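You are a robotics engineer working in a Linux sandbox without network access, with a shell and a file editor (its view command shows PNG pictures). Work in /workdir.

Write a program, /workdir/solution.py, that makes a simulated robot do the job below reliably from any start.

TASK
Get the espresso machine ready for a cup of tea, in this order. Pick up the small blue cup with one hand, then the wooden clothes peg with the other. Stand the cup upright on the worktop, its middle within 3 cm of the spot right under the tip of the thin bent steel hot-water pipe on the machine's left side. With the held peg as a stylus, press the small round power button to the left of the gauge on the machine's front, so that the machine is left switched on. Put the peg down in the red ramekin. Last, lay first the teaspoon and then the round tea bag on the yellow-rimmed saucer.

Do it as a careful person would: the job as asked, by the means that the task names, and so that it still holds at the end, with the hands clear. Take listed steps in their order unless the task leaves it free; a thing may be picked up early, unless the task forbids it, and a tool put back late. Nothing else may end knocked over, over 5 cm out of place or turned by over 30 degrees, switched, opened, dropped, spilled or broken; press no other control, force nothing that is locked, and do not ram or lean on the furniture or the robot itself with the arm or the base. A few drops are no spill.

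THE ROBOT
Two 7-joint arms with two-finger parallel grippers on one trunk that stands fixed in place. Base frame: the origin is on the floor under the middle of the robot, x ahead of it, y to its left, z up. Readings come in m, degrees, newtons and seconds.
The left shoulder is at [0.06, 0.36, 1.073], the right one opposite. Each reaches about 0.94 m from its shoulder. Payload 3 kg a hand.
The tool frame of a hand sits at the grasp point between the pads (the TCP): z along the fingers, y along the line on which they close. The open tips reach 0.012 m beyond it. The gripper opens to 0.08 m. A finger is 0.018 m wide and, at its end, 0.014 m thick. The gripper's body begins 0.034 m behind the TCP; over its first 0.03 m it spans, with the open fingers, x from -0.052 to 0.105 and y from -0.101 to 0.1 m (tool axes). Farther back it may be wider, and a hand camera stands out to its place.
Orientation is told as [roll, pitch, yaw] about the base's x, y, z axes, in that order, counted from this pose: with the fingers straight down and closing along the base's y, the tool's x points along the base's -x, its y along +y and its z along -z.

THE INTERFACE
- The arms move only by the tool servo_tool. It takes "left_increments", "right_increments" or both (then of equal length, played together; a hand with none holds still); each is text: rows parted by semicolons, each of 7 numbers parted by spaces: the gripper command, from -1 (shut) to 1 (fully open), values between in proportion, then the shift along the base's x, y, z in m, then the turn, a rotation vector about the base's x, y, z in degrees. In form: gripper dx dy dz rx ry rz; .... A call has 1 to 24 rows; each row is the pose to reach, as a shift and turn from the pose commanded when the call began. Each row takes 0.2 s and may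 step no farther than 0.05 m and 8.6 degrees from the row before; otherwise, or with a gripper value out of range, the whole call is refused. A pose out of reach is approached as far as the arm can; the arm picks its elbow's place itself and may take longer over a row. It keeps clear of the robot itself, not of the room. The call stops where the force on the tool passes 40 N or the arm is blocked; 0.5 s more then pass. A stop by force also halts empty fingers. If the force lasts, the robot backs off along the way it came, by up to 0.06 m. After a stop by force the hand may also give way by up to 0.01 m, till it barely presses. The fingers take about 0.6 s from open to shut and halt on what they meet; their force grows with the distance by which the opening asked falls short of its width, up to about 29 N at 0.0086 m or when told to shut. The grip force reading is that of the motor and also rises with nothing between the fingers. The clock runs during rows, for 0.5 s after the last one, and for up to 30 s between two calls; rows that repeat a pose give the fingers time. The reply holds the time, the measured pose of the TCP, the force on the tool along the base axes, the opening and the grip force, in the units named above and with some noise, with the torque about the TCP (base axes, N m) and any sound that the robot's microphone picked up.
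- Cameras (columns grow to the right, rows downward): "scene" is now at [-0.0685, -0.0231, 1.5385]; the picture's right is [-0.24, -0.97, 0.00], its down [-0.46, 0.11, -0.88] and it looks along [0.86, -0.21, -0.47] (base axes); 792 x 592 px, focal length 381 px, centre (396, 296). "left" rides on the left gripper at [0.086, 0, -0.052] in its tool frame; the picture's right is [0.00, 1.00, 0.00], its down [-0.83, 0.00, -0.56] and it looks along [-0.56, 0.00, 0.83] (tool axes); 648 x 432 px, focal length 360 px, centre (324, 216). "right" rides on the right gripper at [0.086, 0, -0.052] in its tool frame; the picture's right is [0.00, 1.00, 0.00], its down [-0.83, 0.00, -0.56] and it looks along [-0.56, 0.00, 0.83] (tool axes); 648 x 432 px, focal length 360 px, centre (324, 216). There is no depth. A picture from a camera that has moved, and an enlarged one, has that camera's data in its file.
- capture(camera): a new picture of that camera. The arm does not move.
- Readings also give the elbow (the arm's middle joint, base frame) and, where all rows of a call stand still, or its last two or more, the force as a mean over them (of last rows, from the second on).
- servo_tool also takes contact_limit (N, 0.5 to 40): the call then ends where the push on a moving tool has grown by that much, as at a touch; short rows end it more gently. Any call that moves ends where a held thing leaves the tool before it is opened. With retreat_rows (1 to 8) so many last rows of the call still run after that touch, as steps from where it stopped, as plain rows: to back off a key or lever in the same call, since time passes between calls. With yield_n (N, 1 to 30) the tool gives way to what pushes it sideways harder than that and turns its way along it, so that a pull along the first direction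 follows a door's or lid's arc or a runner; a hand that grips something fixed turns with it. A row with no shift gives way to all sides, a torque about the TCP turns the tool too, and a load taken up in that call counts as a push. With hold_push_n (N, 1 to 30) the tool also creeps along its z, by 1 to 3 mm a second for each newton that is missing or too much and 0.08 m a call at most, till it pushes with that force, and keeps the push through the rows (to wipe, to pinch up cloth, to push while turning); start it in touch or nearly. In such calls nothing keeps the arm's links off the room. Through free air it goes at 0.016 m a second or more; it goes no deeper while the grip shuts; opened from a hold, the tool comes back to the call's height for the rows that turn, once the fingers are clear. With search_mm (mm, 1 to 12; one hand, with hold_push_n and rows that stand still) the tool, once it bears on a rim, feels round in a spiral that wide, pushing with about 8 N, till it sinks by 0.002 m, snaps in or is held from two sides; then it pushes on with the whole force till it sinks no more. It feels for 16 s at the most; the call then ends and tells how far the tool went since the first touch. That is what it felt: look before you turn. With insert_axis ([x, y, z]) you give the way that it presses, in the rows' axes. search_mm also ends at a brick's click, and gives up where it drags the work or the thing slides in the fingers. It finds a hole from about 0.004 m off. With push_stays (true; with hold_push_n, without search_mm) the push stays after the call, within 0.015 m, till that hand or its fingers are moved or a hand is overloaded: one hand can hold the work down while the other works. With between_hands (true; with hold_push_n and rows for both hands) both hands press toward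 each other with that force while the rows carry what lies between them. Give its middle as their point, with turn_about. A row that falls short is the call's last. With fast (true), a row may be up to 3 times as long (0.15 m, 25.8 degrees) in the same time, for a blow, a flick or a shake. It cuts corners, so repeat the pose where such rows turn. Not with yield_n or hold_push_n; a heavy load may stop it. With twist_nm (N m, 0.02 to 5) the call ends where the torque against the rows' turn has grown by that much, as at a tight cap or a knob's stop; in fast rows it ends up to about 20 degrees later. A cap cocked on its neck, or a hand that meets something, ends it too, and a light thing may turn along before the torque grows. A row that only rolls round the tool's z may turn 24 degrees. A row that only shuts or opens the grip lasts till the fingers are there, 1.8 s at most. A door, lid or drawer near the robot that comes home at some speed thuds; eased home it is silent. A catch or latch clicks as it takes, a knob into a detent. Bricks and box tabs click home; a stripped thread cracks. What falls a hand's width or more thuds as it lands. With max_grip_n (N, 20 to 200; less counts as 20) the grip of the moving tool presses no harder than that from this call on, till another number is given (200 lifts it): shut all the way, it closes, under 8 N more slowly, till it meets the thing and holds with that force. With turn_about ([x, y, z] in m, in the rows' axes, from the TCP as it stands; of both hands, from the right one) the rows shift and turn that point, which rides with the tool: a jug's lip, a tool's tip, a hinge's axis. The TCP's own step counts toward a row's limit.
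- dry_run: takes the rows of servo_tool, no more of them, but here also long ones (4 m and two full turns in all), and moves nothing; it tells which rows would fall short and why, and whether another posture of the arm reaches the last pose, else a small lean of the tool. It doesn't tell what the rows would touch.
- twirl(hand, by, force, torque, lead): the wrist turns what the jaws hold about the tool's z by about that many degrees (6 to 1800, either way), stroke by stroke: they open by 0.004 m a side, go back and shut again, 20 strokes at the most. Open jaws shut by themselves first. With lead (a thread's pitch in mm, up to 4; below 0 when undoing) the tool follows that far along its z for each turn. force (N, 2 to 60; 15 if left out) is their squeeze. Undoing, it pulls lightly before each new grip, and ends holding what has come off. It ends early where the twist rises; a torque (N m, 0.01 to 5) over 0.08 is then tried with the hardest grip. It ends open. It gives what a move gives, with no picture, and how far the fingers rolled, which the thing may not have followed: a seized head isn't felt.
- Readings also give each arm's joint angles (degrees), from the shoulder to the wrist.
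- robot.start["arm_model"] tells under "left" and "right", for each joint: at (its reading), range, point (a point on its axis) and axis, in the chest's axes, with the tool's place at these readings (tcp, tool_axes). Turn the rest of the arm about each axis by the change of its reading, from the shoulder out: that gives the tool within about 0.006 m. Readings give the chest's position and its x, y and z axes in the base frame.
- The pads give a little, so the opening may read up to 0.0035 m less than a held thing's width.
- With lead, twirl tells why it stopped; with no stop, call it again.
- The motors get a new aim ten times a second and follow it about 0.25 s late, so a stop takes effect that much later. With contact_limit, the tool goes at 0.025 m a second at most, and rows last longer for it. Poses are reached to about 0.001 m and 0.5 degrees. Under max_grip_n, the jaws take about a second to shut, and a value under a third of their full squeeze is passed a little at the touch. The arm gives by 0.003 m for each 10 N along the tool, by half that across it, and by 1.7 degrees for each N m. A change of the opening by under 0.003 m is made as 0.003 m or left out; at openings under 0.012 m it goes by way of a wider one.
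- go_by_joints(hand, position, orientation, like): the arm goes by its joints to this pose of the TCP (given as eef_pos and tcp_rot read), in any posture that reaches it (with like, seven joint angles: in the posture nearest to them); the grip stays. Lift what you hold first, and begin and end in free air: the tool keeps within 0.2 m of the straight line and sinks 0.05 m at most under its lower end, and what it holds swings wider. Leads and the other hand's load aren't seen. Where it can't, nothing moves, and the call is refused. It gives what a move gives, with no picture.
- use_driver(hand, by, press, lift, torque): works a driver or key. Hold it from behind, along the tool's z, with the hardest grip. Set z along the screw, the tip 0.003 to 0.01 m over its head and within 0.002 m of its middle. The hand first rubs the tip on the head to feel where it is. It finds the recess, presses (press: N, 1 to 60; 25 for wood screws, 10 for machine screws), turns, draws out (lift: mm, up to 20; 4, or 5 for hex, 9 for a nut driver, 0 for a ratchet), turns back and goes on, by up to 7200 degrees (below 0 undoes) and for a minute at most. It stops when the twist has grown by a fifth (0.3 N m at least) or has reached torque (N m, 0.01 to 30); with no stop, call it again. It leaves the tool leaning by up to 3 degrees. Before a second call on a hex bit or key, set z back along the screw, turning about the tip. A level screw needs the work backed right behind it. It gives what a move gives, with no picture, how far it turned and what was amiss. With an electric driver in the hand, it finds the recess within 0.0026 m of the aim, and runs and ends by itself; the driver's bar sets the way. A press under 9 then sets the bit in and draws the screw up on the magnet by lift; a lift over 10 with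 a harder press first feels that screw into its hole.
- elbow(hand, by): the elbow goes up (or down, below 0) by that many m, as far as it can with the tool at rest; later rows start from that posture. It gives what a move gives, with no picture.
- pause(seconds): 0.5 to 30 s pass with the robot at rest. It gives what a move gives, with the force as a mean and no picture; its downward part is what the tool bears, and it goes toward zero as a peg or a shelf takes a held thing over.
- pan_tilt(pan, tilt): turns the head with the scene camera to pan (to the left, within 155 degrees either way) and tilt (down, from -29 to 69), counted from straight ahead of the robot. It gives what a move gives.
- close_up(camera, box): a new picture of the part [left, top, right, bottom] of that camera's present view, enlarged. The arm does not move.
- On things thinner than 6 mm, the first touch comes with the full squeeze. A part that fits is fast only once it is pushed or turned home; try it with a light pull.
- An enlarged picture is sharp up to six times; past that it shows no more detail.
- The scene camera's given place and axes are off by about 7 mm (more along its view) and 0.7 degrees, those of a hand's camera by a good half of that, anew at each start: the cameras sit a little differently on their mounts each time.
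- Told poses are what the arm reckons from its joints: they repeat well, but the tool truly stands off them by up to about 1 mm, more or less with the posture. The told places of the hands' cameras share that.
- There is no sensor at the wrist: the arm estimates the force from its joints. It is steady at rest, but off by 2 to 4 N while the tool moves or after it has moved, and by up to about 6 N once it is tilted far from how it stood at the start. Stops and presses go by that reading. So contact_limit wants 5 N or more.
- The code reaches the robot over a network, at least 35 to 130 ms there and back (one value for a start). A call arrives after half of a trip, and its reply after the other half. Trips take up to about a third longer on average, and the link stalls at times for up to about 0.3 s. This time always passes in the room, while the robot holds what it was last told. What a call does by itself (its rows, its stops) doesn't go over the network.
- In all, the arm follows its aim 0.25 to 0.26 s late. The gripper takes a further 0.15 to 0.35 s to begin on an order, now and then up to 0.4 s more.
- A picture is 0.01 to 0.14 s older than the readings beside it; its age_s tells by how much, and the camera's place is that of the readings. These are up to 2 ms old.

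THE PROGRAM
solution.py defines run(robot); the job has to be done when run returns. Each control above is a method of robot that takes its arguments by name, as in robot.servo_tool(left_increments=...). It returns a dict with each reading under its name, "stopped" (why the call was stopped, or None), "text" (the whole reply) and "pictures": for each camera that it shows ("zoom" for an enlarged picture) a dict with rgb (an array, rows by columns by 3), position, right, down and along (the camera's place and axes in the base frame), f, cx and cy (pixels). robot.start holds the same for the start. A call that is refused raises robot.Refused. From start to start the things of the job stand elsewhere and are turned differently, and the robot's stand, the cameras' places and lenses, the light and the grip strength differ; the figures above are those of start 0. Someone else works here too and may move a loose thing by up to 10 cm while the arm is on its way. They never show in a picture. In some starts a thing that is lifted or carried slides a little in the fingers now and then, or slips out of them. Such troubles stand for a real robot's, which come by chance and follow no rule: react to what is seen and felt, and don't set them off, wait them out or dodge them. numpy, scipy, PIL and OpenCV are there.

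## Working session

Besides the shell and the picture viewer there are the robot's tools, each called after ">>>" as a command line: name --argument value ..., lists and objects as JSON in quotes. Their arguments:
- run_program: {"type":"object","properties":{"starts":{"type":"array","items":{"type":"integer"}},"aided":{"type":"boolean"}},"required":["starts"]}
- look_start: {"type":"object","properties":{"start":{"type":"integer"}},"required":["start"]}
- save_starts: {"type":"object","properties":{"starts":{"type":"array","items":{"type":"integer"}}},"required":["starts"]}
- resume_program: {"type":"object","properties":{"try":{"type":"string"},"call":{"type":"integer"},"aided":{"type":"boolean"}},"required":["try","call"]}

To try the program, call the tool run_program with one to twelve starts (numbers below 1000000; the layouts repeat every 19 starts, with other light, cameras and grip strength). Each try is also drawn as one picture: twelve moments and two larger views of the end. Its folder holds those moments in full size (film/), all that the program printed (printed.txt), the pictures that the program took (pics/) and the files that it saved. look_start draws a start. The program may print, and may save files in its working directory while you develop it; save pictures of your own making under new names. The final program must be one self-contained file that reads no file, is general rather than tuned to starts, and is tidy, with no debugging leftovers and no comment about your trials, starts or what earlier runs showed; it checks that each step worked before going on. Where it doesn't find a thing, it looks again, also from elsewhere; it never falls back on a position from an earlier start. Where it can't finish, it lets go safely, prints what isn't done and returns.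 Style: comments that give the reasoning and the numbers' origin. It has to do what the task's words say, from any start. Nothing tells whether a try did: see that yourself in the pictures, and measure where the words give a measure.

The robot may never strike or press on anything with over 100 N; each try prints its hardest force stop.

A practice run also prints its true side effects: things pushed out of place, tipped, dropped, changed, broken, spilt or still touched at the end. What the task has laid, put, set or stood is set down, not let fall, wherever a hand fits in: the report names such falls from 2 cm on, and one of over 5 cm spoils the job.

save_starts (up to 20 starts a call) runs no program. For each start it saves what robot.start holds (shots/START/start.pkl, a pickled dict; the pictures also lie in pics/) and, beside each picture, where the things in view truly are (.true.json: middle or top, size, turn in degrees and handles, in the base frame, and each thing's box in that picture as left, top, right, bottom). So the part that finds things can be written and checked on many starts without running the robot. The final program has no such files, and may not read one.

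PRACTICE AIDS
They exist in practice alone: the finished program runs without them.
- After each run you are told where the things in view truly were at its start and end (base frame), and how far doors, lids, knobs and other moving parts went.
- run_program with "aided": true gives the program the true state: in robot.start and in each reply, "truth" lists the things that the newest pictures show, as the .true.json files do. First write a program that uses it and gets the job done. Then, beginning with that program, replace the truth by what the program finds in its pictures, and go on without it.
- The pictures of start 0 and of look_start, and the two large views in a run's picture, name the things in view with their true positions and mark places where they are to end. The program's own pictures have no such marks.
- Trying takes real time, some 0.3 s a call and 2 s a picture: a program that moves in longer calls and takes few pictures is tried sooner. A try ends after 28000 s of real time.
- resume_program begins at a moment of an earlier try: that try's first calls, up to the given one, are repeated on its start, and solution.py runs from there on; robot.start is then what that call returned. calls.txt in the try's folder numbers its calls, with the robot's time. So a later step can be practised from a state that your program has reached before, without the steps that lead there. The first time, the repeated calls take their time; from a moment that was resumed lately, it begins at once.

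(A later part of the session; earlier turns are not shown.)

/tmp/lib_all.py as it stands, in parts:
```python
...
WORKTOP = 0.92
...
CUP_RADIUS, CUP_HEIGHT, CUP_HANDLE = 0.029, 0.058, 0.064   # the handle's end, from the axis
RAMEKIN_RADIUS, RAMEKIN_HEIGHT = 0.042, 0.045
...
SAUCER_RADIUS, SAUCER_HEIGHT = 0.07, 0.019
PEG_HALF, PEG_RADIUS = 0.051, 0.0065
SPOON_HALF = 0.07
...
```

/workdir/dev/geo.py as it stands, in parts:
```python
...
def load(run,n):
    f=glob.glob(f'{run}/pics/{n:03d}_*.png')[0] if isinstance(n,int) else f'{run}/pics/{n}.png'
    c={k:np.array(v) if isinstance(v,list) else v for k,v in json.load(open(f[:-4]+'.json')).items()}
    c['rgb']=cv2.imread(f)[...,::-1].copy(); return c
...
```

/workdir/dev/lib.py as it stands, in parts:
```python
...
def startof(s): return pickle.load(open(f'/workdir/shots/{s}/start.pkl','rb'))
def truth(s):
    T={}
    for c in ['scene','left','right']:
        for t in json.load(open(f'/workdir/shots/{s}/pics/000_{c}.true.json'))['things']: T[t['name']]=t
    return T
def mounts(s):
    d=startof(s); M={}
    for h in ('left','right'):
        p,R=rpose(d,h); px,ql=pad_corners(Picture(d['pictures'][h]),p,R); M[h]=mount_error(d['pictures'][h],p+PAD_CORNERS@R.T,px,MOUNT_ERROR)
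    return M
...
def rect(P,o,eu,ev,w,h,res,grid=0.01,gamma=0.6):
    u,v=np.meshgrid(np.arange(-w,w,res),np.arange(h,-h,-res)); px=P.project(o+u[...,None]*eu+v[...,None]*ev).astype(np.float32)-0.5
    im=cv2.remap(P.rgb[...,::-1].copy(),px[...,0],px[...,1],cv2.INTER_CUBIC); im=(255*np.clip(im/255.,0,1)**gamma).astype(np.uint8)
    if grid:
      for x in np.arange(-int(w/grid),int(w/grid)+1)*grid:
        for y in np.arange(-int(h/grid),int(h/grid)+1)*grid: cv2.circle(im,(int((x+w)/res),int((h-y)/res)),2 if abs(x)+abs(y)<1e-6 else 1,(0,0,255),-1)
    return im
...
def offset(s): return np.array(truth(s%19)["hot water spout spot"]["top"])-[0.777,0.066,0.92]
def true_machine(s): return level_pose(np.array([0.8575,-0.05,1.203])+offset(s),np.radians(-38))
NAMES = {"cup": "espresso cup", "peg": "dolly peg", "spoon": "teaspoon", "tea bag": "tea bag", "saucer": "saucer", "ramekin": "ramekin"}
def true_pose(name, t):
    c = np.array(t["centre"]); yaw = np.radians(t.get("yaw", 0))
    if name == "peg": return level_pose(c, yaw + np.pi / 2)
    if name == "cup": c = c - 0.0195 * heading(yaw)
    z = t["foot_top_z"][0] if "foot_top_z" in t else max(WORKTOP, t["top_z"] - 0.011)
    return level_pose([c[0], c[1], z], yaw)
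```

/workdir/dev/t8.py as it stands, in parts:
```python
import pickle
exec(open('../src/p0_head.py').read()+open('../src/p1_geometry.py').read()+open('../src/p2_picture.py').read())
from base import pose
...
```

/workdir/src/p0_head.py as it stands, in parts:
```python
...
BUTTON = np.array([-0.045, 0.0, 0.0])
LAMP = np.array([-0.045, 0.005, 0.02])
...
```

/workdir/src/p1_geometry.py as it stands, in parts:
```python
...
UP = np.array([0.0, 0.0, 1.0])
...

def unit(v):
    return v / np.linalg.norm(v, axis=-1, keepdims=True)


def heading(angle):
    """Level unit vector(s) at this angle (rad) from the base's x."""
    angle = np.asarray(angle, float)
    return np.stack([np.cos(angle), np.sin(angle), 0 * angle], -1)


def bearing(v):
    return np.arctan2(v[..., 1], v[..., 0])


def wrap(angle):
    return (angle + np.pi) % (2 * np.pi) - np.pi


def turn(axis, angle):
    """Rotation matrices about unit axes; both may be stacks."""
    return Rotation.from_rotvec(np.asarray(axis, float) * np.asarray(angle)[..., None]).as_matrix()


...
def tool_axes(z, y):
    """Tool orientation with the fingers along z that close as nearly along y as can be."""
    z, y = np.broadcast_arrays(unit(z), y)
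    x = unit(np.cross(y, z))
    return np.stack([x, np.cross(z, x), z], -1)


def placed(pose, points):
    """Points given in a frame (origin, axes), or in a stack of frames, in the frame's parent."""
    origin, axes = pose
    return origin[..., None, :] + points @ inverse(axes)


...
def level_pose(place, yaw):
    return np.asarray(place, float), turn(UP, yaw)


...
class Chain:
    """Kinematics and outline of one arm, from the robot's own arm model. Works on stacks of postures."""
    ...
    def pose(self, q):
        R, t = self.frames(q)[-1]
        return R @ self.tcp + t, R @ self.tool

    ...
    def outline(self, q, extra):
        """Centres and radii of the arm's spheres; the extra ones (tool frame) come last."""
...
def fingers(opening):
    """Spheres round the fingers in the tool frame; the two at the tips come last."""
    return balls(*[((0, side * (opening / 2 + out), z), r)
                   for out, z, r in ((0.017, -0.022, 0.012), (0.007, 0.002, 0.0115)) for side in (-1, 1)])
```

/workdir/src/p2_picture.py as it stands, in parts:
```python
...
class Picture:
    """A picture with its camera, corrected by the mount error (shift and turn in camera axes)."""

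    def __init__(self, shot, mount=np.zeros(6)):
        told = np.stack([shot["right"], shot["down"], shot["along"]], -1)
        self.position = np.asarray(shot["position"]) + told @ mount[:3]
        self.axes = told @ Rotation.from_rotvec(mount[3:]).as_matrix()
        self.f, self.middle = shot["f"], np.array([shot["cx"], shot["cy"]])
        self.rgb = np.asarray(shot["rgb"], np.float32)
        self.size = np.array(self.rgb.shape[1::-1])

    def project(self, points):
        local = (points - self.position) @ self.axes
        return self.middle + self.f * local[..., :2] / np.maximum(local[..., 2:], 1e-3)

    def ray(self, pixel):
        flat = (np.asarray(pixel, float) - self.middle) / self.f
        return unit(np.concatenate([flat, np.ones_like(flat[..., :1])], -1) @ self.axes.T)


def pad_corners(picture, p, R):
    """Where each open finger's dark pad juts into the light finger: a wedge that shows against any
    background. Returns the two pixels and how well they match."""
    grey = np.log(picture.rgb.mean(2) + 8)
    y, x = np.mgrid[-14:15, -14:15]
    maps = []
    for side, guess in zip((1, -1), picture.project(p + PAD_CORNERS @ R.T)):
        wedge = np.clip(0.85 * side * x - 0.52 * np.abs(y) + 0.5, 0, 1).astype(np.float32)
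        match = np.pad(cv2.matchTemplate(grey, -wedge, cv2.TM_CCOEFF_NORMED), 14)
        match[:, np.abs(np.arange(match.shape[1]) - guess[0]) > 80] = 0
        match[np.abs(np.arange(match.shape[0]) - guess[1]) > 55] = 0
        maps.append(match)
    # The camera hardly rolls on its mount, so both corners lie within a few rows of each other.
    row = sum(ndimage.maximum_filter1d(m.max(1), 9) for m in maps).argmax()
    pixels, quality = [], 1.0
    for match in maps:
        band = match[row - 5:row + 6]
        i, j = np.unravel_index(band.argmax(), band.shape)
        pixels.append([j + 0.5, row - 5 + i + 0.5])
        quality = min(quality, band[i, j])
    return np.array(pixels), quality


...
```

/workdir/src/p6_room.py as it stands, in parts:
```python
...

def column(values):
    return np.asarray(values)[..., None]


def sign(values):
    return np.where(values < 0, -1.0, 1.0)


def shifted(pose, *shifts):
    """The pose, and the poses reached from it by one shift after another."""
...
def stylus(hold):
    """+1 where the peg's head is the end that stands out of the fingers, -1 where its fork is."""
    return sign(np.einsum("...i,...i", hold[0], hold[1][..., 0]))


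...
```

View /workdir/dev/m1.png

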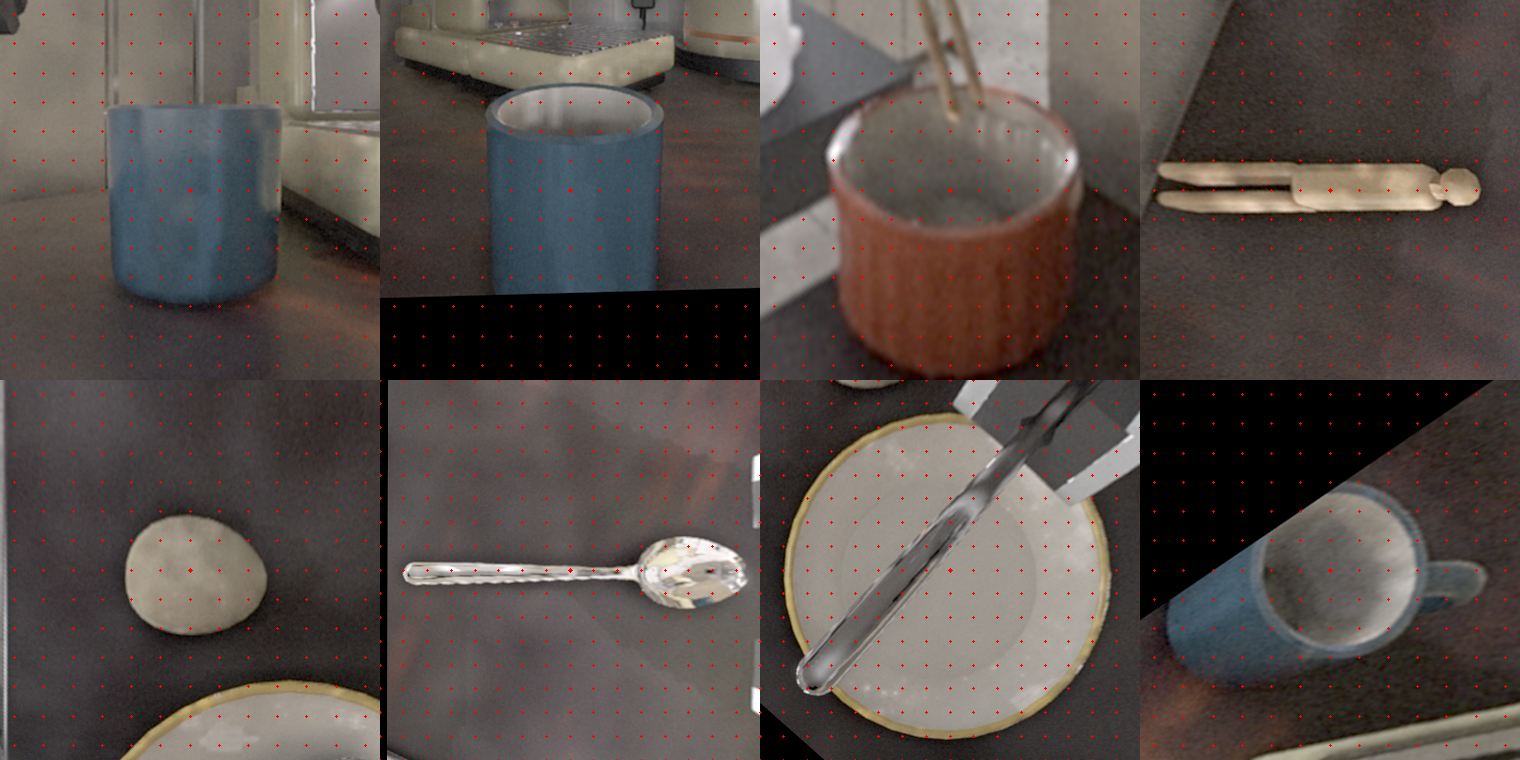

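View /workdir/dev/m2.png

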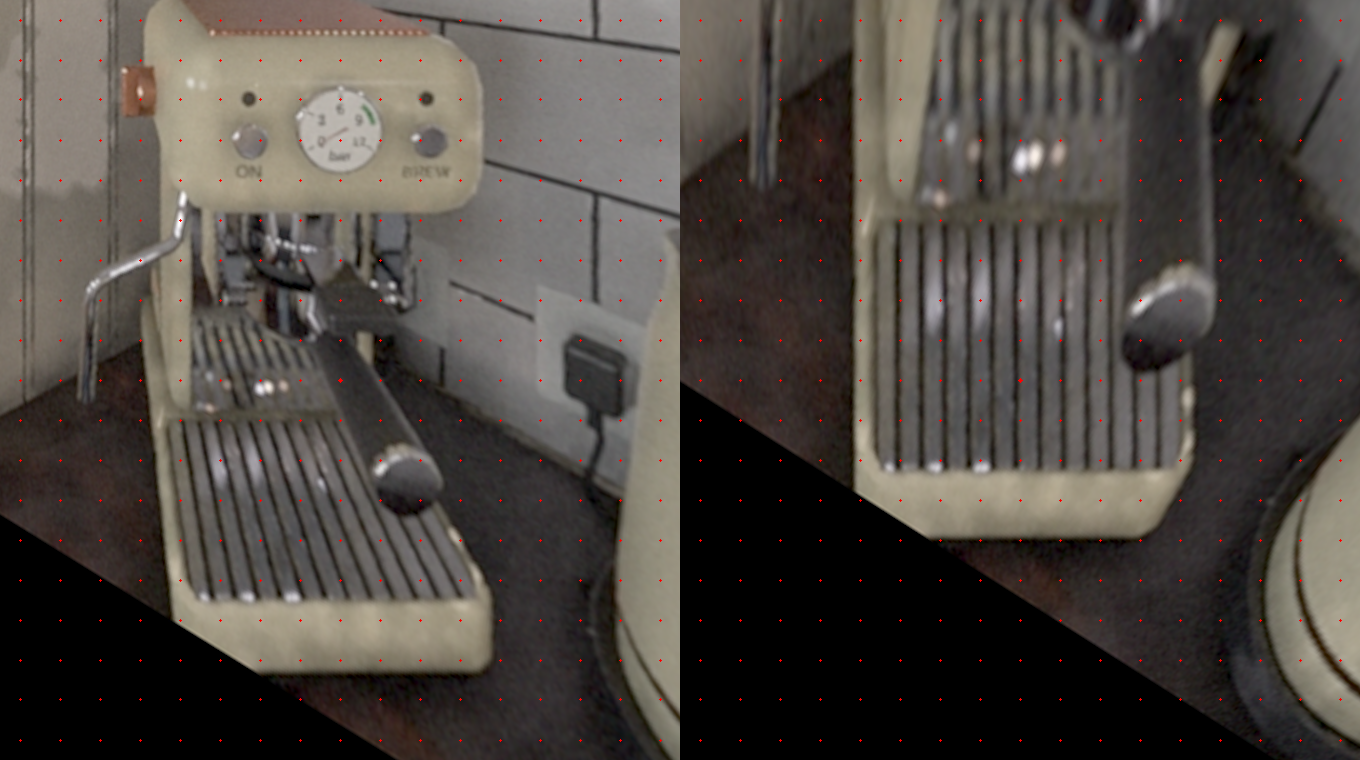

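```bash
cd /workdir; python3 - <<'E'
s=open('src/p2_picture.py').read()
s=s.replace('''    """A picture with its camera, corrected by the mount error (shift and turn in camera axes)."""

    def __init__(self, shot, mount=np.zeros(6)):
        told''','''    """A picture with its camera, corrected by the mount error (shift and turn in camera axes).
    The parts of it that lie behind the spheres in hidden are left out of every match."""

    def __init__(self, shot, mount=np.zeros(6), hidden=()):
        told''')
s=s.replace('''        self.rgb = np.asarray(shot["rgb"], np.float32)
        self.size = np.array(self.rgb.shape[1::-1])
''','''        self.rgb, self.hidden, self.cache = shot["rgb"], hidden, {}
''')
i=s.index('    def ray('); j=s.index('def pad_corners')
s=s[:i]+'''    def pixel_size(self, place):
        return np.linalg.norm(place - self.position) / self.f

    def layers(self, blur):
        """Logarithms of red, green, blue and of the grain, so that their differences don't depend
        on light and colour cast. 12 grey levels are added to keep the noise of dark parts down."""
        blur = 0.7 * 1.5 ** max(0, round(np.log(blur / 0.7) / np.log(1.5)))
        if blur not in self.cache:
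            colours = np.log(cv2.GaussianBlur(np.asarray(self.rgb, np.float32), (0, 0), 0.7) + 12)
            grain = ndimage.gaussian_gradient_magnitude(colours.mean(2), 0.7)
            layers = cv2.GaussianBlur(np.dstack([colours, np.log(grain + 0.02)]), (0, 0), blur)
            covered = np.zeros(layers.shape[:2], np.uint8)
            for *centre, radius in self.hidden:
                if (centre - self.position) @ self.axes[:, 2] > radius + 0.01:
                    rim = placed((np.array(centre), tool_axes(centre - self.position, self.axes[:, 0])), ring(radius, 0, 12))
                    cv2.fillConvexPoly(covered, np.clip(self.project(rim), -9999, 9999).astype(np.int32), 1)
            layers[covered > 0] = np.nan
            self.cache[blur] = layers
        return self.cache[blur]

    def votes(self, edges, poses, slack):
        """How well each edge shows, from -1 to 1, with the model at each of the poses; nan where it
        is out of sight. The two sides of an edge are compared at the distance slack from it."""
        size = self.pixel_size(poses[0].mean(0))
        slack = max(slack, 1.2 * size)
        layers = self.layers(0.4 * slack / size)
        step = np.minimum(slack, edges[:, 6:7]) * edges[:, 3:6]
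        points = np.r_[edges[:, :3] - step, edges[:, :3] + slack * edges[:, 3:6]]
        points = np.c_[points, np.ones(len(points))].T.astype(np.float32)
        camera = np.array([[self.f, 0, self.middle[0] - 0.5], [0, self.f, self.middle[1] - 0.5], [0, 0, 1]]) @ self.axes.T
        views = camera @ np.concatenate([poses[1], (poses[0] - self.position)[..., None]], -1)
        u, v, depth = (views.reshape(-1, 4).astype(np.float32) @ points).reshape(len(views), 3, -1).transpose(1, 0, 2)
        depth = np.maximum(depth, 1e-3)
        seen = cv2.remap(layers, u / depth, v / depth, cv2.INTER_LINEAR, borderValue=(np.nan,) * 4)
        inside, outside = np.split(seen, 2, 1)
        return np.tanh(np.einsum("mnc,nc->mn", inside - outside, edges[:, 7:].astype(np.float32)))

    def match(self, edges, poses, slack):
        """The mean vote for each pose. Up to a third of the edges may be out of sight at no cost."""
        scores = []
        for first in range(0, len(poses[0]), 2000):
            votes = self.votes(edges, [part[first:first + 2000] for part in poses], slack)
            seen = np.isfinite(votes)
            scores.append(np.where(seen, votes, 0).sum(1) / np.maximum(seen.sum(1), 2 * len(edges) / 3))
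        return np.concatenate(scores)


'''+s[j:]
s=s.replace("grey = np.log(picture.rgb.mean(2) + 8)","grey = np.log(picture.rgb.mean(2, dtype=np.float32) + 8)")
open('src/p2_picture.py','w').write(s)
s=open('src/p1_geometry.py').read()
s=s.replace('''def wrap(angle)''','''def ring(radius, z, count):
    return radius * heading(np.arange(count) * 2 * np.pi / count) + z * UP


def wrap(angle)''')
open('src/p1_geometry.py','w').write(s)
E
cat > src/p3_find.py <<'E'
# ---------------------------------------------------------------- finding things

# A thing is found by its edges. An edge is a point in the thing's frame, the way out of the thing,
# how far in there is room to look, and a tint: weights on the layers that give 1 for a clear step.
LIGHTER = np.array([1, 1, 1, 0]) / 0.9
BLUER = np.array([-1, 0, 1, 0]) / 0.2
REDDER = np.array([1, -0.5, -0.5, 0]) / 0.25
YELLOWER = np.array([0.5, 0.5, -1, 0]) / 0.1
GRAINIER = np.array([0, 0, 0, 1]) / 0.6


def edges_at(points, outward, depth, tint):
    points = np.atleast_2d(points)
    return np.concatenate([np.broadcast_to(part, (len(points), size))
                           for part, size in ((points, 3), (outward, 3), (column(depth), 1), (tint, 4))], 1)


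def circle(radius, z, count, depth, tint):
    return edges_at(ring(radius, z, count), ring(1, 0, count), depth, tint)


def flat_outline(xs, widths, zs, tint):
    """Both sides and the ends of a thing that lies along x, from its half widths."""
    line = np.c_[xs, np.zeros(len(xs)), zs]
    slope = np.gradient(widths, xs)
    outward = [unit(np.c_[-slope, np.full(len(xs), side), 0 * slope]) for side in (-1, 1)]
    return np.concatenate([edges_at(line + side * np.outer(widths, [0, 1, 0]), way, widths, tint)
                           for side, way in zip((-1, 1), outward)])


def vessel(radius, height, inside, tint, sight):
    """A cup or ramekin: white inside and tinted outside. sight points to the camera; without it
    there is only the opening, which looks alike from anywhere above."""
    opening = circle(inside, height, 24, 0.01, LIGHTER - tint / 2)
    if sight is None:
        return opening
    front = bearing(sight) + np.linspace(-1.1, 1.1, 7)
    across = heading(bearing(sight) + np.pi / 2)
    up = np.cross(sight, across)
    # Each edge is looked across at right angles to the line of sight.
    way = unit(heading(front) - np.outer(heading(front) @ sight, sight) + 0.1 * -up)
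    edges = [edges_at(inside * heading(front) + height * UP, -way, 0.01, tint)] if sight[2] < 0.8 else []
    if sight[2] > 0.25:
        edges.append(opening)
    if sight[2] < 0.8:
        edges.append(edges_at((radius - 0.004) * heading(front) + 0.002 * UP, way, 0.01, tint))
        edges += [edges_at(side * (radius - 0.001) * across + np.outer(np.linspace(0.2, 0.9, 7), height * UP),
                           side * across, 0.01, tint) for side in (-1, 1)]
    return np.concatenate(edges)


def cup_edges(sight=None):
    return vessel(CUP_RADIUS, CUP_HEIGHT, CUP_RADIUS - 0.0035, BLUER, sight)


def ramekin_edges(sight=None):
    return vessel(RAMEKIN_RADIUS - 0.002, RAMEKIN_HEIGHT, RAMEKIN_RADIUS - 0.002, REDDER, sight)


def saucer_edges(sight=None):
    return np.r_[circle(SAUCER_RADIUS, SAUCER_HEIGHT - 0.001, 32, 0.01, LIGHTER),
                 edges_at(ring(SAUCER_RADIUS - 0.0035, SAUCER_HEIGHT, 16), -ring(1, 0, 16), 0.002, YELLOWER)]


def peg_edges(sight=None, tint=LIGHTER / 2 - BLUER / 2):
    """Both ends are taken as alike; either serves as the stylus."""
    sight = UP if sight is None else sight
    across = unit(np.cross(sight, [1, 0, 0]))
    line = np.outer(np.linspace(-0.046, 0.046, 12), [1, 0, 0])
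    return np.concatenate([np.r_[edges_at(line + side * 0.0072 * across, side * across, 0.004, tint),
                                 edges_at([side * (PEG_HALF - 0.0015), 0, 0] + np.outer([-0.004, -0.004, 0.004, 0.004], across),
                                          [side, 0, 0], 0.01, tint)] for side in (-1, 1)])


def spoon_edges(sight=None, tint=LIGHTER / 2 + GRAINIER / 2):
    handle = np.linspace(-0.065, 0.02, 10)
    bowl = np.linspace(0, 2 * np.pi, 18)[:-1]
    line = np.c_[handle, 0 * handle, np.interp(handle, [-0.07, -0.02, 0.02], [0.003, 0.01, 0.012])]
    widths = np.interp(handle, [-0.06, 0.02], [0.0048, 0.0025])
    return np.concatenate([*[edges_at(line + side * np.outer(widths, [0, 1, 0]), [0, side, 0], widths, tint) for side in (-1, 1)],
                           edges_at([[-SPOON_HALF, 0, 0.003]] * 2, [-1, 0, 0], 0.01, tint),
                           edges_at([0.0475, 0, 0.008] + heading(bowl) * [0.0225, 0.0145, 0], heading(bowl), 0.008, tint)])


def bag_edges(sight=None, tint=LIGHTER):
    around = ring(1, 0, 24)
    return edges_at(around * [0.0235, 0.0195, 0] + 0.005 * UP, around, 0.01, tint)


def climb(score, starts, steps, rounds=8):
    """Pattern search from each of the starts, with shrinking steps; score(tries, share) is told
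    what share of the first steps is left. Returns the best place reached and its score."""
    pattern = np.stack(np.meshgrid(*[[0, -step, step] if step else [0] for step in steps]), -1).reshape(-1, len(steps))
    for share in 0.65 ** np.arange(rounds):
        tries = starts[:, None] + share * pattern
        scores = score(tries.reshape(-1, len(steps)), share).reshape(len(starts), -1)
        starts = tries[np.arange(len(starts)), scores.argmax(1)]
    return starts[scores.max(1).argmax()], scores.max()


def peaks(places, scores, apart, count):
    """The indices of the best places that lie apart."""
    found, scores = [], scores.copy()
    while len(found) < count and scores.max() > -1:
        found.append(scores.argmax())
        scores[np.linalg.norm(places - places[found[-1]], axis=1) < apart] = -1
    return found


def poses_of(rows):
    """Level poses from rows of x, y, z, yaw."""
    return level_pose(rows[..., :3], rows[..., 3])


def grid(*ranges):
    return np.stack(np.meshgrid(*ranges, indexing="ij"), -1).reshape(-1, len(ranges))


def spot_thing(picture, model, places, yaws, count=6):
    """Tries a model at all places and yaws, then fits it at the best few. Returns (score, pose)
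    for each, best first."""
    scores = np.array([picture.match(model(), (places, np.broadcast_to(turn(UP, yaw), (len(places), 3, 3))), 0.004)
                       for yaw in yaws])
    found = []
    for i in peaks(places, scores.max(0), 0.015, count):
        yaw = yaws[scores[:, i].argmax()]
        edges = model(unit(picture.position - places[i] - 0.02 * UP) @ turn(UP, yaw))
        best, score = climb(lambda rows, share: picture.match(edges, poses_of(rows), 0.002 + 0.002 * share),
                            np.r_[places[i], yaw][None], [0.003, 0.003, 0, 0.06 * (len(yaws) > 1)])
        found.append((score, poses_of(best)))
    return sorted(found, key=lambda each: -each[0])


LOOKS = {   # edges, yaws to try, height of the frame's origin
    "saucer": (saucer_edges, [0.0], 0),
    "ramekin": (ramekin_edges, [0.0], 0),
    "cup": (cup_edges, [0.0], 0),
    "peg": (peg_edges, np.arange(24) * np.pi / 24, PEG_RADIUS),
    "spoon": (spoon_edges, np.arange(56) * np.pi / 28, 0),
    "tea bag": (bag_edges, np.arange(4) * np.pi / 4, 0),
}
E
python3 - <<'E'
import re
s=open('/workdir/src/p6_room.py').read()
blk='''def column(values):
    return np.asarray(values)[..., None]


def sign(values):
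    return np.where(values < 0, -1.0, 1.0)


'''
assert blk in s
open('/workdir/src/p6_room.py','w').write(s.replace(blk,''))
s=open('/workdir/src/p1_geometry.py').read()
open('/workdir/src/p1_geometry.py','w').write(s.replace('def unit(v):',blk+'def unit(v):'))
E
cat > dev/t11.py <<'E'
from lib import *
def hidden_of(d,chains):
    out=[]
    for h in ('left','right'):
        c,r=chains[h].outline(np.radians(d[h+'_joint angles'])[None],fingers(d[h+'_opening'])); out.append(np.c_[c[0],r])
    return np.concatenate(out)
R={n:[] for n in LOOKS}
for s in map(int,sys.argv[1:]):
    d=startof(s); M=mounts(s); T=truth(s); off=offset(s); ch={h:Chain(d,h) for h in ('left','right')}
    P=Picture(d['pictures']['right'],M['right'],hidden_of(d,ch)); line=f'{s:2d} '
    for name,(model,yaws,z) in LOOKS.items():
        t=time.time()
        pl=grid(np.arange(0.495,0.9,0.004)+off[0],np.arange(-0.318,0.235,0.004)+off[1],[WORKTOP+z])
        f=spot_thing(P,model,pl,yaws); tp=true_pose(name,T[NAMES[name]])
        e=[np.linalg.norm((p[0]-tp[0])[:2]) for _,p in f]; k=int(np.argmin(e))
        oth=max([sc for (sc,p),ee in zip(f,e) if ee>0.025]+[0])
        dy=np.degrees(wrap(bearing(f[k][1][1][:,0])-bearing(tp[1][:,0]))); 
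        if name=='peg': dy=(dy+90)%180-90
        line+=f"| {name[:3]} {f[k][0]:.2f}/{oth:.2f} {1000*e[k]:4.1f}{'!' if k else ' '}"+(f"{dy:4.0f}" if name in('peg','spoon') else '')
    print(line,flush=True)
E
cd dev; time OMP_NUM_THREADS=1 python3 t11.py $(seq 0 9)
```

```text
 0 | sau 0.99/0.30  6.8 | ram 0.90/0.49  8.8 | cup 0.50/0.59  8.9!| peg 0.78/0.66  3.2!   1| spo 0.63/0.58  7.3   -2| tea 0.99/0.69  5.9 
 1 | sau 0.99/0.32  2.6 | ram 0.96/0.43  2.8 | cup 0.67/0.53  3.8 | peg 0.89/0.63  3.5    1| spo 0.68/0.65  4.1   -0| tea 0.99/0.72  1.7 
 2 | sau 0.98/0.27  3.0 | ram 0.80/0.48  1.5 | cup 0.61/0.61  5.7!| peg 0.84/0.55  3.7   -0| spo 0.54/0.56  1.2!  -1| tea 0.97/0.73  2.1 
 3 | sau 0.99/0.28  2.0 | ram 0.82/0.35  4.5 | cup 0.73/0.54  3.8 | peg 0.81/0.61  1.3    1| spo 0.58/0.55  0.8    1| tea 0.98/0.85  1.1 
 4 | sau 0.94/0.26  5.5 | ram 0.81/0.27  3.0 | cup 0.56/0.60 12.1!| peg 0.84/0.67  6.9   -1| spo 0.59/0.57  7.0!  -1| tea 0.98/0.75  6.2 
 5 | sau 0.98/0.27  7.6 | ram 0.55/0.40  9.4 | cup 0.69/0.55  9.7 | peg 0.82/0.65  5.9    2| spo 0.54/0.56  2.8!  -1| tea 0.98/0.67  5.4 
 6 | sau 0.98/0.31  7.1 | ram 0.91/0.26  6.6 | cup 0.69/0.59  8.4 | peg 0.79/0.58  5.3   -0| spo 0.70/0.56  6.6    0| tea 0.98/0.76  5.5 
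 7 | sau 0.99/0.24  3.3 | ram 0.87/0.47  4.0 | cup 0.55/0.45  4.1 | peg 0.91/0.68  4.7    1| spo 0.55/0.60  4.3!  -3| tea 1.00/0.68  3.3 
 8 | sau 0.99/0.25  3.4 | ram 0.86/0.46  6.1 | cup 0.57/0.45  1.6 | peg 0.86/0.55  4.1   -1| spo 0.76/0.58  4.7   -3| tea 0.99/0.74  3.2 
 9 | sau 0.99/0.28  4.2 | ram 0.65/0.26  4.5 | cup 0.66/0.54  5.5 | peg 0.81/0.59  4.1    1| spo 0.69/0.58  1.2   -0| tea 0.99/0.73  2.7 
real	0m22.724s
user	0m24.427s
sys	0m2.273s
```

```bash
cd /workdir/dev; cat > t12.py <<'E'
from lib import *
rows=[]
for name,z,w in (('cup',0.058,0.07),('ramekin',0.045,0.07),('spoon',0.006,0.085)):
  for ss in ((0,2,4,5,7,8,21,24),(26,27,30,31,33,35,36,38))[:2 if name!='ramekin' else 1]:
    ims=[]
    for s in ss:
        d=startof(s); M=mounts(s); T=truth(s); P=Picture(d['pictures']['right'],M['right']); P.rgb=P.rgb.astype(np.float32)
        p,A=true_pose(name,T[NAMES[name]])
        if name!='spoon': A=np.eye(3)
        im=rect(P,p+z*UP,A[:,0],A[:,1],w,w,w/97,0)[:192,:192].copy(); cv2.putText(im,str(s),(3,14),0,0.5,(0,255,255)); ims.append(im)
    rows.append(np.hstack(ims))
cv2.imwrite('m1.png',np.vstack(rows))
E
python3 t12.py
```

```text
(no output)
```

View /workdir/dev/m1.png

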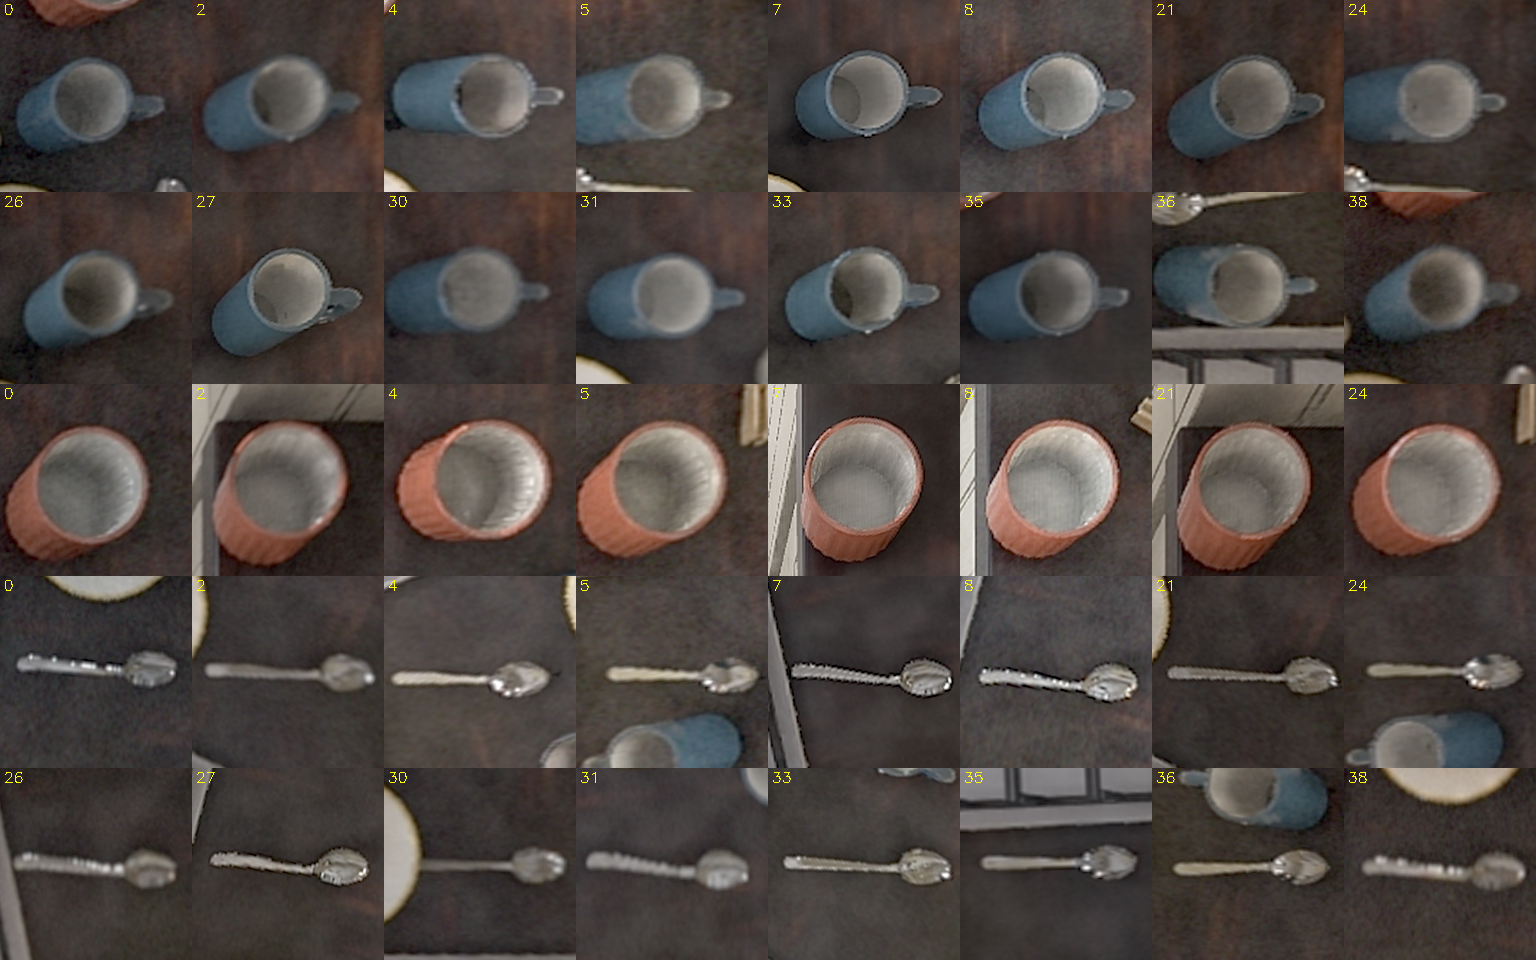

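```bash
cd /workdir; cat > src/p3_find.py <<'E'
# ---------------------------------------------------------------- finding things

# A thing is found by its edges. An edge is a point in the thing's frame, the way out of the thing,
# how far in there is room to look, and a tint: weights on the layers that give 1 for a clear step.
# A model gives a thing's edges for a line of sight, the unit vector from it to the camera.
LIGHTER = np.array([1, 1, 1, 0]) / 0.9
BLUER = np.array([-1, 0, 1, 0]) / 0.2
REDDER = np.array([1, -0.5, -0.5, 0]) / 0.25
YELLOWER = np.array([0.5, 0.5, -1, 0]) / 0.1
GRAINIER = np.array([0, 0, 0, 1]) / 0.6
X, Y = np.eye(3)[:2]


def edges_at(points, outward, depth, tint):
    return np.concatenate([np.broadcast_to(part, (len(points), size))
                           for part, size in ((points, 3), (outward, 3), (column(depth), 1), (tint, 4))], 1)


def straight(first, last, count, outward, depth, tint):
    return edges_at(np.linspace(first, last, count), outward, depth, tint)


def vessel_edges(radius, inside, height, tint, sight):
    """A cup or ramekin, white inside and tinted outside."""
    facing = heading(bearing(sight))
    across = np.cross(UP, facing)
    front = heading(bearing(sight) + np.linspace(-1.1, 1.1, 9))
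    down = unit(front - np.outer(front @ sight, sight) + 0.3 * np.cross(across, sight))
    edges = [edges_at(inside * front + height * UP, -down, 0.01, tint)]
    if sight[2] > 0.2:
        back = heading(bearing(sight) + np.linspace(1.5, 2 * np.pi - 1.5, 12))
        edges.append(edges_at(inside * back + height * UP, unit(back + 0.5 * UP), 0.01, LIGHTER / 2 - tint / 2))
    if sight[2] < 0.97:
        edges.append(edges_at((radius - 0.003) * front + 0.002 * UP, down, 0.01, tint))
        edges += [straight(side + 0.2 * height * UP, side + 0.9 * height * UP, 6, unit(side), 0.01, tint)
                  for side in np.outer([-1, 1], (radius - 0.001) * across)]
    return np.concatenate(edges)


def cup_edges(sight):
    return vessel_edges(CUP_RADIUS, CUP_RADIUS - 0.0035, CUP_HEIGHT, BLUER, sight)


def handle_edges(sight):
    """The cup's handle is a loop 0.008 m wide; its upper bow shows from above."""
    bow = np.array([[0.034, 0, 0.05], [0.041, 0, 0.05], [0.048, 0, 0.049], [0.055, 0, 0.046], [0.06, 0, 0.04]])
    tint = LIGHTER / 2 + BLUER / 2
    return np.concatenate([edges_at(bow + 0.0045 * side, side, 0.004, tint) for side in (Y, -Y)])


def ramekin_edges(sight):
    return vessel_edges(RAMEKIN_RADIUS - 0.001, RAMEKIN_RADIUS - 0.003, RAMEKIN_HEIGHT, REDDER, sight)


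def saucer_edges(sight):
    """Light against the worktop, with a yellow band 0.0035 m wide."""
    return np.r_[edges_at(ring(SAUCER_RADIUS, SAUCER_HEIGHT - 0.001, 32), ring(1, 0, 32), 0.01, LIGHTER),
                 edges_at(ring(SAUCER_RADIUS - 0.0035, SAUCER_HEIGHT, 16), -ring(1, 0, 16), 0.002, YELLOWER)]


def peg_edges(sight, tint=LIGHTER / 2 - BLUER / 2):
    """Both ends are taken as alike; either serves as the stylus."""
    across = unit(np.cross(sight, X))
    edges = []
    for side in (-1, 1):
        rim, end = side * 0.0072 * across, side * (PEG_HALF - 0.0015) * X
        edges += [straight(rim - 0.046 * X, rim + 0.046 * X, 12, side * across, 0.004, tint),
                  straight(end - 0.005 * across, end + 0.005 * across, 4, side * X, 0.01, tint)]
    return np.concatenate(edges)


def spoon_edges(sight, tint=LIGHTER):
    """The handle narrows and rises toward the neck; the bowl is an ellipse."""
    along = np.linspace(-0.065, 0.02, 10)
    line = np.c_[along, 0 * along, np.interp(along, [-0.07, -0.02, 0.02], [0.003, 0.01, 0.012])]
    widths = np.interp(along, [-0.06, 0.02], [0.0048, 0.0025])
    bowl = np.delete(ring(1, 0, 18), 9, 0)
    return np.concatenate([*[edges_at(line + np.outer(widths, side), side, widths, tint) for side in (Y, -Y)],
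                           edges_at([[-SPOON_HALF, 0, 0.003]] * 2, -X, 0.01, tint),
                           edges_at([0.0475, 0, 0.008] + bowl * [0.0225, 0.0145, 0], bowl, 0.008, tint)])


def bag_edges(sight, tint=LIGHTER):
    return edges_at(ring(1, 0.005, 24) * [0.0235, 0.0195, 1], ring(1, 0, 24), 0.01, tint)


def dial_edges(centre, radius, count, tint):
    around = ring(1, 0, count)[:, [0, 2, 1]]
    return edges_at(centre + radius * around, around, radius, tint)


def panel_edges(sight):
    """On the cream front, the gauge and the buttons are colourless and the unlit brew lamp is dark."""
    return np.r_[dial_edges(GAUGE, 0.021, 20, -YELLOWER), dial_edges(BUTTON + 0.002 * Y, 0.009, 10, -YELLOWER),
                 dial_edges(0.002 * Y - BUTTON, 0.009, 10, -YELLOWER), dial_edges(LAMP * [-1, 1, 1], 0.0037, 6, -LIGHTER)]


def tray_edges(sight, half=0.072, near=0.016, top=-0.245, face=0.003, foot=-0.275):
    """The drip tray is cream round a grey grille, and lighter than the worktop."""
    return np.r_[straight([-0.06, near, top], [0.06, near, top], 8, -Y, 0.01, -YELLOWER),
                 straight([-half, near + 0.01, top], [-half, 0.12, top], 6, -X, 0.01, -YELLOWER),
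                 straight([half, near + 0.01, top], [half, 0.12, top], 6, X, 0.01, -YELLOWER),
                 straight([-0.06, face, foot], [0.06, face, foot], 8, -UP, 0.01, LIGHTER)]


def climb(score, start, steps, rounds=8):
    """Pattern search with shrinking steps; score(tries, share) is told what share of the first
    steps is left. Returns the best place reached and its score."""
    pattern = grid(*[[0, -step, step] if step else [0] for step in steps])
    for share in 0.65 ** np.arange(rounds):
        scores = score(start + share * pattern, share)
        start = start + share * pattern[scores.argmax()]
    return start, scores.max()


def peaks(places, scores, apart, count):
    """The indices of the best places that lie apart."""
    found, scores = [], scores.copy()
    while len(found) < count and scores.max() > -1:
        found.append(scores.argmax())
        scores[np.linalg.norm(places - places[found[-1]], axis=1) < apart] = -1
    return found


def poses_of(rows):
    """Level poses from rows of x, y, z, yaw."""
    return level_pose(rows[..., :3], rows[..., 3])


def grid(*ranges):
    return np.stack(np.meshgrid(*ranges, indexing="ij"), -1).reshape(-1, len(ranges))


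def spot_thing(picture, model, places, yaws, rise=0.0, count=5):
    """Tries a model at all places and yaws, then fits it at the best few; with rise, in height too.
    Returns (score, pose) for each, best first."""
    sights = unit(picture.position - places - 0.02 * UP)
    groups = np.unique(np.round(sights / 0.3), axis=0, return_inverse=True)[1].ravel()
    scores = np.zeros((len(yaws), len(places)))
    for rows in (groups == group for group in np.unique(groups)):
        for k, axes in enumerate(turn(UP, yaws)):
            poses = places[rows], np.broadcast_to(axes, (rows.sum(), 3, 3))
            scores[k, rows] = picture.match(model(unit(sights[rows].mean(0)) @ axes), poses, 0.004)
    found = []
    for i in peaks(places, scores.max(0), 0.015, count):
        yaw = yaws[scores[:, i].argmax()]
        edges = model(sights[i] @ turn(UP, yaw))
        best, score = climb(lambda rows, share: picture.match(edges, poses_of(rows), 0.002 + 0.002 * share),
                            np.r_[places[i], yaw], [0.003, 0.003, rise, 0.06 * (len(yaws) > 1)])
        found.append((score, poses_of(best)))
    return sorted(found, key=lambda each: -each[0])


LOOKS = {   # model, yaws to try, height of the frame's origin
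    "saucer": (saucer_edges, np.zeros(1), 0),
    "ramekin": (ramekin_edges, np.zeros(1), 0),
    "cup": (cup_edges, np.zeros(1), 0),
    "spoon": (spoon_edges, np.arange(56) * np.pi / 28, 0),
    "peg": (peg_edges, np.arange(24) * np.pi / 24, PEG_RADIUS),
    "tea bag": (bag_edges, np.arange(4) * np.pi / 4, 0),
}
E
sed -i 's/^LAMP = /GAUGE = np.array([0.0, 0.001, 0.005])\nLAMP = /' src/p0_head.py
cd dev; python3 - <<'E'
s=open('t11.py').read()
s=s.replace("    print(line","""        if name=='cup':
            ys=np.arange(90)*np.pi/45; p=f[k][1][0]; sc=P.match(handle_edges(None),(np.tile(p,(90,1)),turn(UP,ys)),0.003); j=sc.argmax(); far=np.abs(wrap(ys-ys[j]))>0.5
            line+=f" h {sc[j]:.2f}/{sc[far].max():.2f} {np.degrees(wrap(ys[j]-bearing(tp[1][:,0]))):3.0f}"
    print(line""")
open('t11.py','w').write(s)
E
(OMP_NUM_THREADS=1 python3 t11.py $(seq 0 9) > /tmp/a.txt &  OMP_NUM_THREADS=1 python3 t11.py $(seq 29 38) > /tmp/b.txt; wait; cat /tmp/a.txt /tmp/b.txt)
cat > t13.py <<'E'
from lib import *
# tray dimensions: fit the panel in each picture, then the tray's figures over all of them
D=[]
for run in ['007_start0']+[f'008_start{s}' for s in (2,4,16,17,22,28)]:
    s=int(run.split('start')[1]); M=mounts(s); o,A=true_machine(s)
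    for f in sorted(glob.glob(f'/workdir/runs/{run}/snap*.pkl')):
        d=pickle.load(open(f,'rb'))
        if d['tag']!='machine': continue
        P=Picture(d['shot'],M['right']); E=panel_edges(None)
        b,sc=climb(lambda r,sh:P.match(E,poses_of(r),0.002+0.002*sh),np.r_[o,np.radians(-38)],[0.003,0.003,0.003,0],12)
        print(run,f[-6:-4],'%.2f'%sc,(1000*(b[:3]-o)@A).round(1),((P.position-o)@A).round(2)); D.append((P,b))
def sc(par):
    E=tray_edges(None,*par); return np.nanmean([np.nanmean(P.votes(E,poses_of(b[None]),0.003)) for P,b in D])
import warnings; warnings.simplefilter('ignore')
par=np.array([0.072,0.016,-0.245,0.003,-0.275]); rng=np.random.default_rng(0); best=sc(par)
for i in range(1500):
    q=par+rng.normal(size=5)*0.006*rng.random()*(rng.random(5)<0.6); v=sc(q)
    if v>best: best,par=v,q
print(best,par)
E
python3 t13.py
```

```text
 0 | sau 0.99/0.30  6.8 | ram 0.59/0.25  9.8 | cup 0.67/0.40  6.3  h 0.59/0.23   0| spo 0.96/0.58  6.8   -2| peg 0.77/0.66  3.2!   0| tea 0.99/0.69  5.9 
 1 | sau 0.99/0.32  2.6 | ram 0.58/0.25  4.6 | cup 0.74/0.44  2.7  h 0.66/0.15   0| spo 0.87/0.62  4.5    0| peg 0.88/0.63  3.4    0| tea 0.99/0.72  1.7 
 2 | sau 0.98/0.27  3.0 | ram 0.63/0.27  2.9 | cup 0.75/0.43  2.5  h 0.59/0.18   0| spo 0.96/0.61  1.4   -1| peg 0.84/0.56  3.6   -0| tea 0.97/0.73  2.1 
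 3 | sau 0.99/0.28  2.0 | ram 0.45/0.28  2.8!| cup 0.74/0.45  1.4  h 0.42/0.33   4| spo 0.95/0.59  1.1    3| peg 0.81/0.61  1.2    1| tea 0.98/0.85  1.1 
 4 | sau 0.94/0.26  5.5 | ram 0.51/0.27  2.1 | cup 0.70/0.42  7.0  h 0.41/0.15   0| spo 0.70/0.54  5.1!  -1| peg 0.84/0.68  6.9   -1| tea 0.98/0.75  6.2 
 5 | sau 0.98/0.27  7.6 | ram 0.46/0.28  0.7!| cup 0.60/0.32  2.3! h 0.68/0.20   0| spo 0.79/0.54  2.7!  -1| peg 0.81/0.65  6.1    2| tea 0.98/0.67  5.4 
 6 | sau 0.98/0.31  7.1 | ram 0.56/0.26  1.4!| cup 0.70/0.42  6.6  h 0.66/0.14   0| spo 0.98/0.62  5.6    0| peg 0.79/0.58  5.4   -0| tea 0.98/0.76  5.5 
 7 | sau 0.99/0.24  3.3 | ram 0.71/0.22  1.2 | cup 0.72/0.45  3.2  h 0.75/0.18   0| spo 0.98/0.63  4.9   -3| peg 0.91/0.68  4.7    1| tea 1.00/0.68  3.3 
 8 | sau 0.99/0.25  3.4 | ram 0.61/0.26  2.7 | cup 0.76/0.43  3.2  h 0.54/0.19   0| spo 0.98/0.59  5.4   -2| peg 0.86/0.55  4.2   -0| tea 0.99/0.74  3.2 
 9 | sau 0.99/0.28  4.2 | ram 0.74/0.27  4.4 | cup 0.69/0.35  3.8  h 0.64/0.17  -4| spo 0.98/0.53  1.8   -0| peg 0.81/0.58  4.1    1| tea 0.99/0.73  2.7 
29 | sau 0.98/0.26  3.1 | ram 0.52/0.27  1.6 | cup 0.73/0.38  5.3  h 0.55/0.17   0| spo 0.58/0.57  6.3!-178| peg 0.80/0.59  6.5    2| tea 0.98/0.70  4.8 
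30 | sau 0.98/0.27  3.7 | ram 0.59/0.27  4.1 | cup 0.71/0.45  3.1  h 0.65/0.16   0| spo 0.85/0.58  2.2   -0| peg 0.81/0.49  1.9    1| tea 0.97/0.78  2.1 
31 | sau 0.99/0.29  4.8 | ram 0.56/0.27  7.3 | cup 0.67/0.41  4.9  h 0.67/0.13   0| spo 0.93/0.55  3.8   -3| peg 0.67/0.47  5.3!   1| tea 0.98/0.83  4.2 
32 | sau 0.97/0.18  1.8 | ram 0.70/0.26  1.7 | cup 0.76/0.34  0.7  h 0.66/0.15   0| spo 0.88/0.58  4.3   -0| peg 0.87/0.58  4.3    1| tea 1.00/0.65  1.5 
33 | sau 0.93/0.27  2.4 | ram 0.65/0.26  2.0 | cup 0.71/0.30  1.0  h 0.48/0.17  -4| spo 0.98/0.58  2.2   -1| peg 0.80/0.62  4.8    0| tea 0.99/0.71  0.8 
34 | sau 0.99/0.29  1.0 | ram 0.64/0.26  3.6 | cup 0.79/0.37  1.5  h 0.45/0.23   0| spo 0.98/0.63  1.7    1| peg 0.83/0.68  1.8   -0| tea 0.99/0.67  0.5 
35 | sau 0.99/0.29  2.8 | ram 0.41/0.25  3.8!| cup 0.70/0.39  2.2  h 0.45/0.16  -4| spo 0.98/0.59  2.6    0| peg 0.88/0.67  2.0    0| tea 0.98/0.67  1.5 
36 | sau 0.99/0.29  3.0 | ram 0.51/0.26  1.5!| cup 0.67/0.40  3.1  h 0.75/0.23   0| spo 0.98/0.57  1.8    1| peg 0.85/0.62  2.5    1| tea 0.99/0.65  2.3 
37 | sau 0.99/0.27  1.3 | ram 0.55/0.22  2.8!| cup 0.76/0.44  1.6  h 0.59/0.14   0| spo 0.95/0.66  0.9   -2| peg 0.91/0.66  1.8    1| tea 0.99/0.70  1.1 
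38 | sau 0.97/0.30  1.6 | ram 0.51/0.26  3.1 | cup 0.66/0.34  1.6  h 0.53/0.26   0| spo 0.74/0.55  3.5!  -1| peg 0.80/0.62  3.0    1| tea 0.97/0.77  1.8 
007_start0 01 0.86 [-1.1 -2.4 -2. ] [-0.12 -0.35  0.11]
007_start0 12 0.90 [ 3.6 -0.3  1.4] [ 0.14 -0.24  0.09]
007_start0 15 0.89 [ 3.5 -0.3  1.7] [ 0.14 -0.24  0.09]
008_start2 01 0.86 [-0.7 -3.2  0.8] [-0.12 -0.35  0.12]
008_start2 12 0.87 [ 4.8 -2.9  0.7] [ 0.16 -0.25  0.01]
008_start2 15 0.88 [ 3.5 -0.5  0.7] [ 0.16 -0.25  0.01]
008_start4 01 0.83 [-2.6 -4.5  3.4] [-0.12 -0.35  0.08]
008_start4 13 0.89 [-0.1 -4.   5. ] [ 0.04 -0.23  0.17]
008_start4 16 0.91 [-0.2 -4.   5. ] [ 0.04 -0.23  0.17]
008_start16 01 0.85 [-0.7 -2.9 -0.8] [-0.12 -0.35  0.09]
008_start16 12 0.92 [ 4.6 -4.8  1.9] [ 0.09 -0.25  0.15]
008_start16 15 0.92 [ 4.4 -4.3  1.8] [ 0.09 -0.25  0.15]
008_start17 01 0.84 [-1.6 -5.6  2.5] [-0.12 -0.34  0.11]
008_start17 12 0.89 [ 1.6 -3.1  2. ] [ 0.14 -0.23  0.06]
008_start17 15 0.90 [ 1.5 -2.5  2.1] [ 0.14 -0.23  0.06]
008_start22 01 0.84 [-0.9 -6.2 -0. ] [-0.12 -0.36  0.1 ]
008_start22 14 0.91 [ 2.  -2.8  1.9] [ 0.15 -0.25  0.07]
008_start22 17 0.90 [ 1.5 -2.   2. ] [ 0.15 -0.25  0.07]
008_start28 01 0.87 [-0.7 -0.7  0.6] [-0.12 -0.35  0.1 ]
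008_start28 12 0.92 [ 0.5 -1.6  0.7] [ 0.15 -0.25  0.03]
008_start28 15 0.92 [-0.  -0.9  0.8] [ 0.15 -0.25  0.03]
0.58611506 [ 0.0784  0.0126 -0.2403  0.0032 -0.2647]
```

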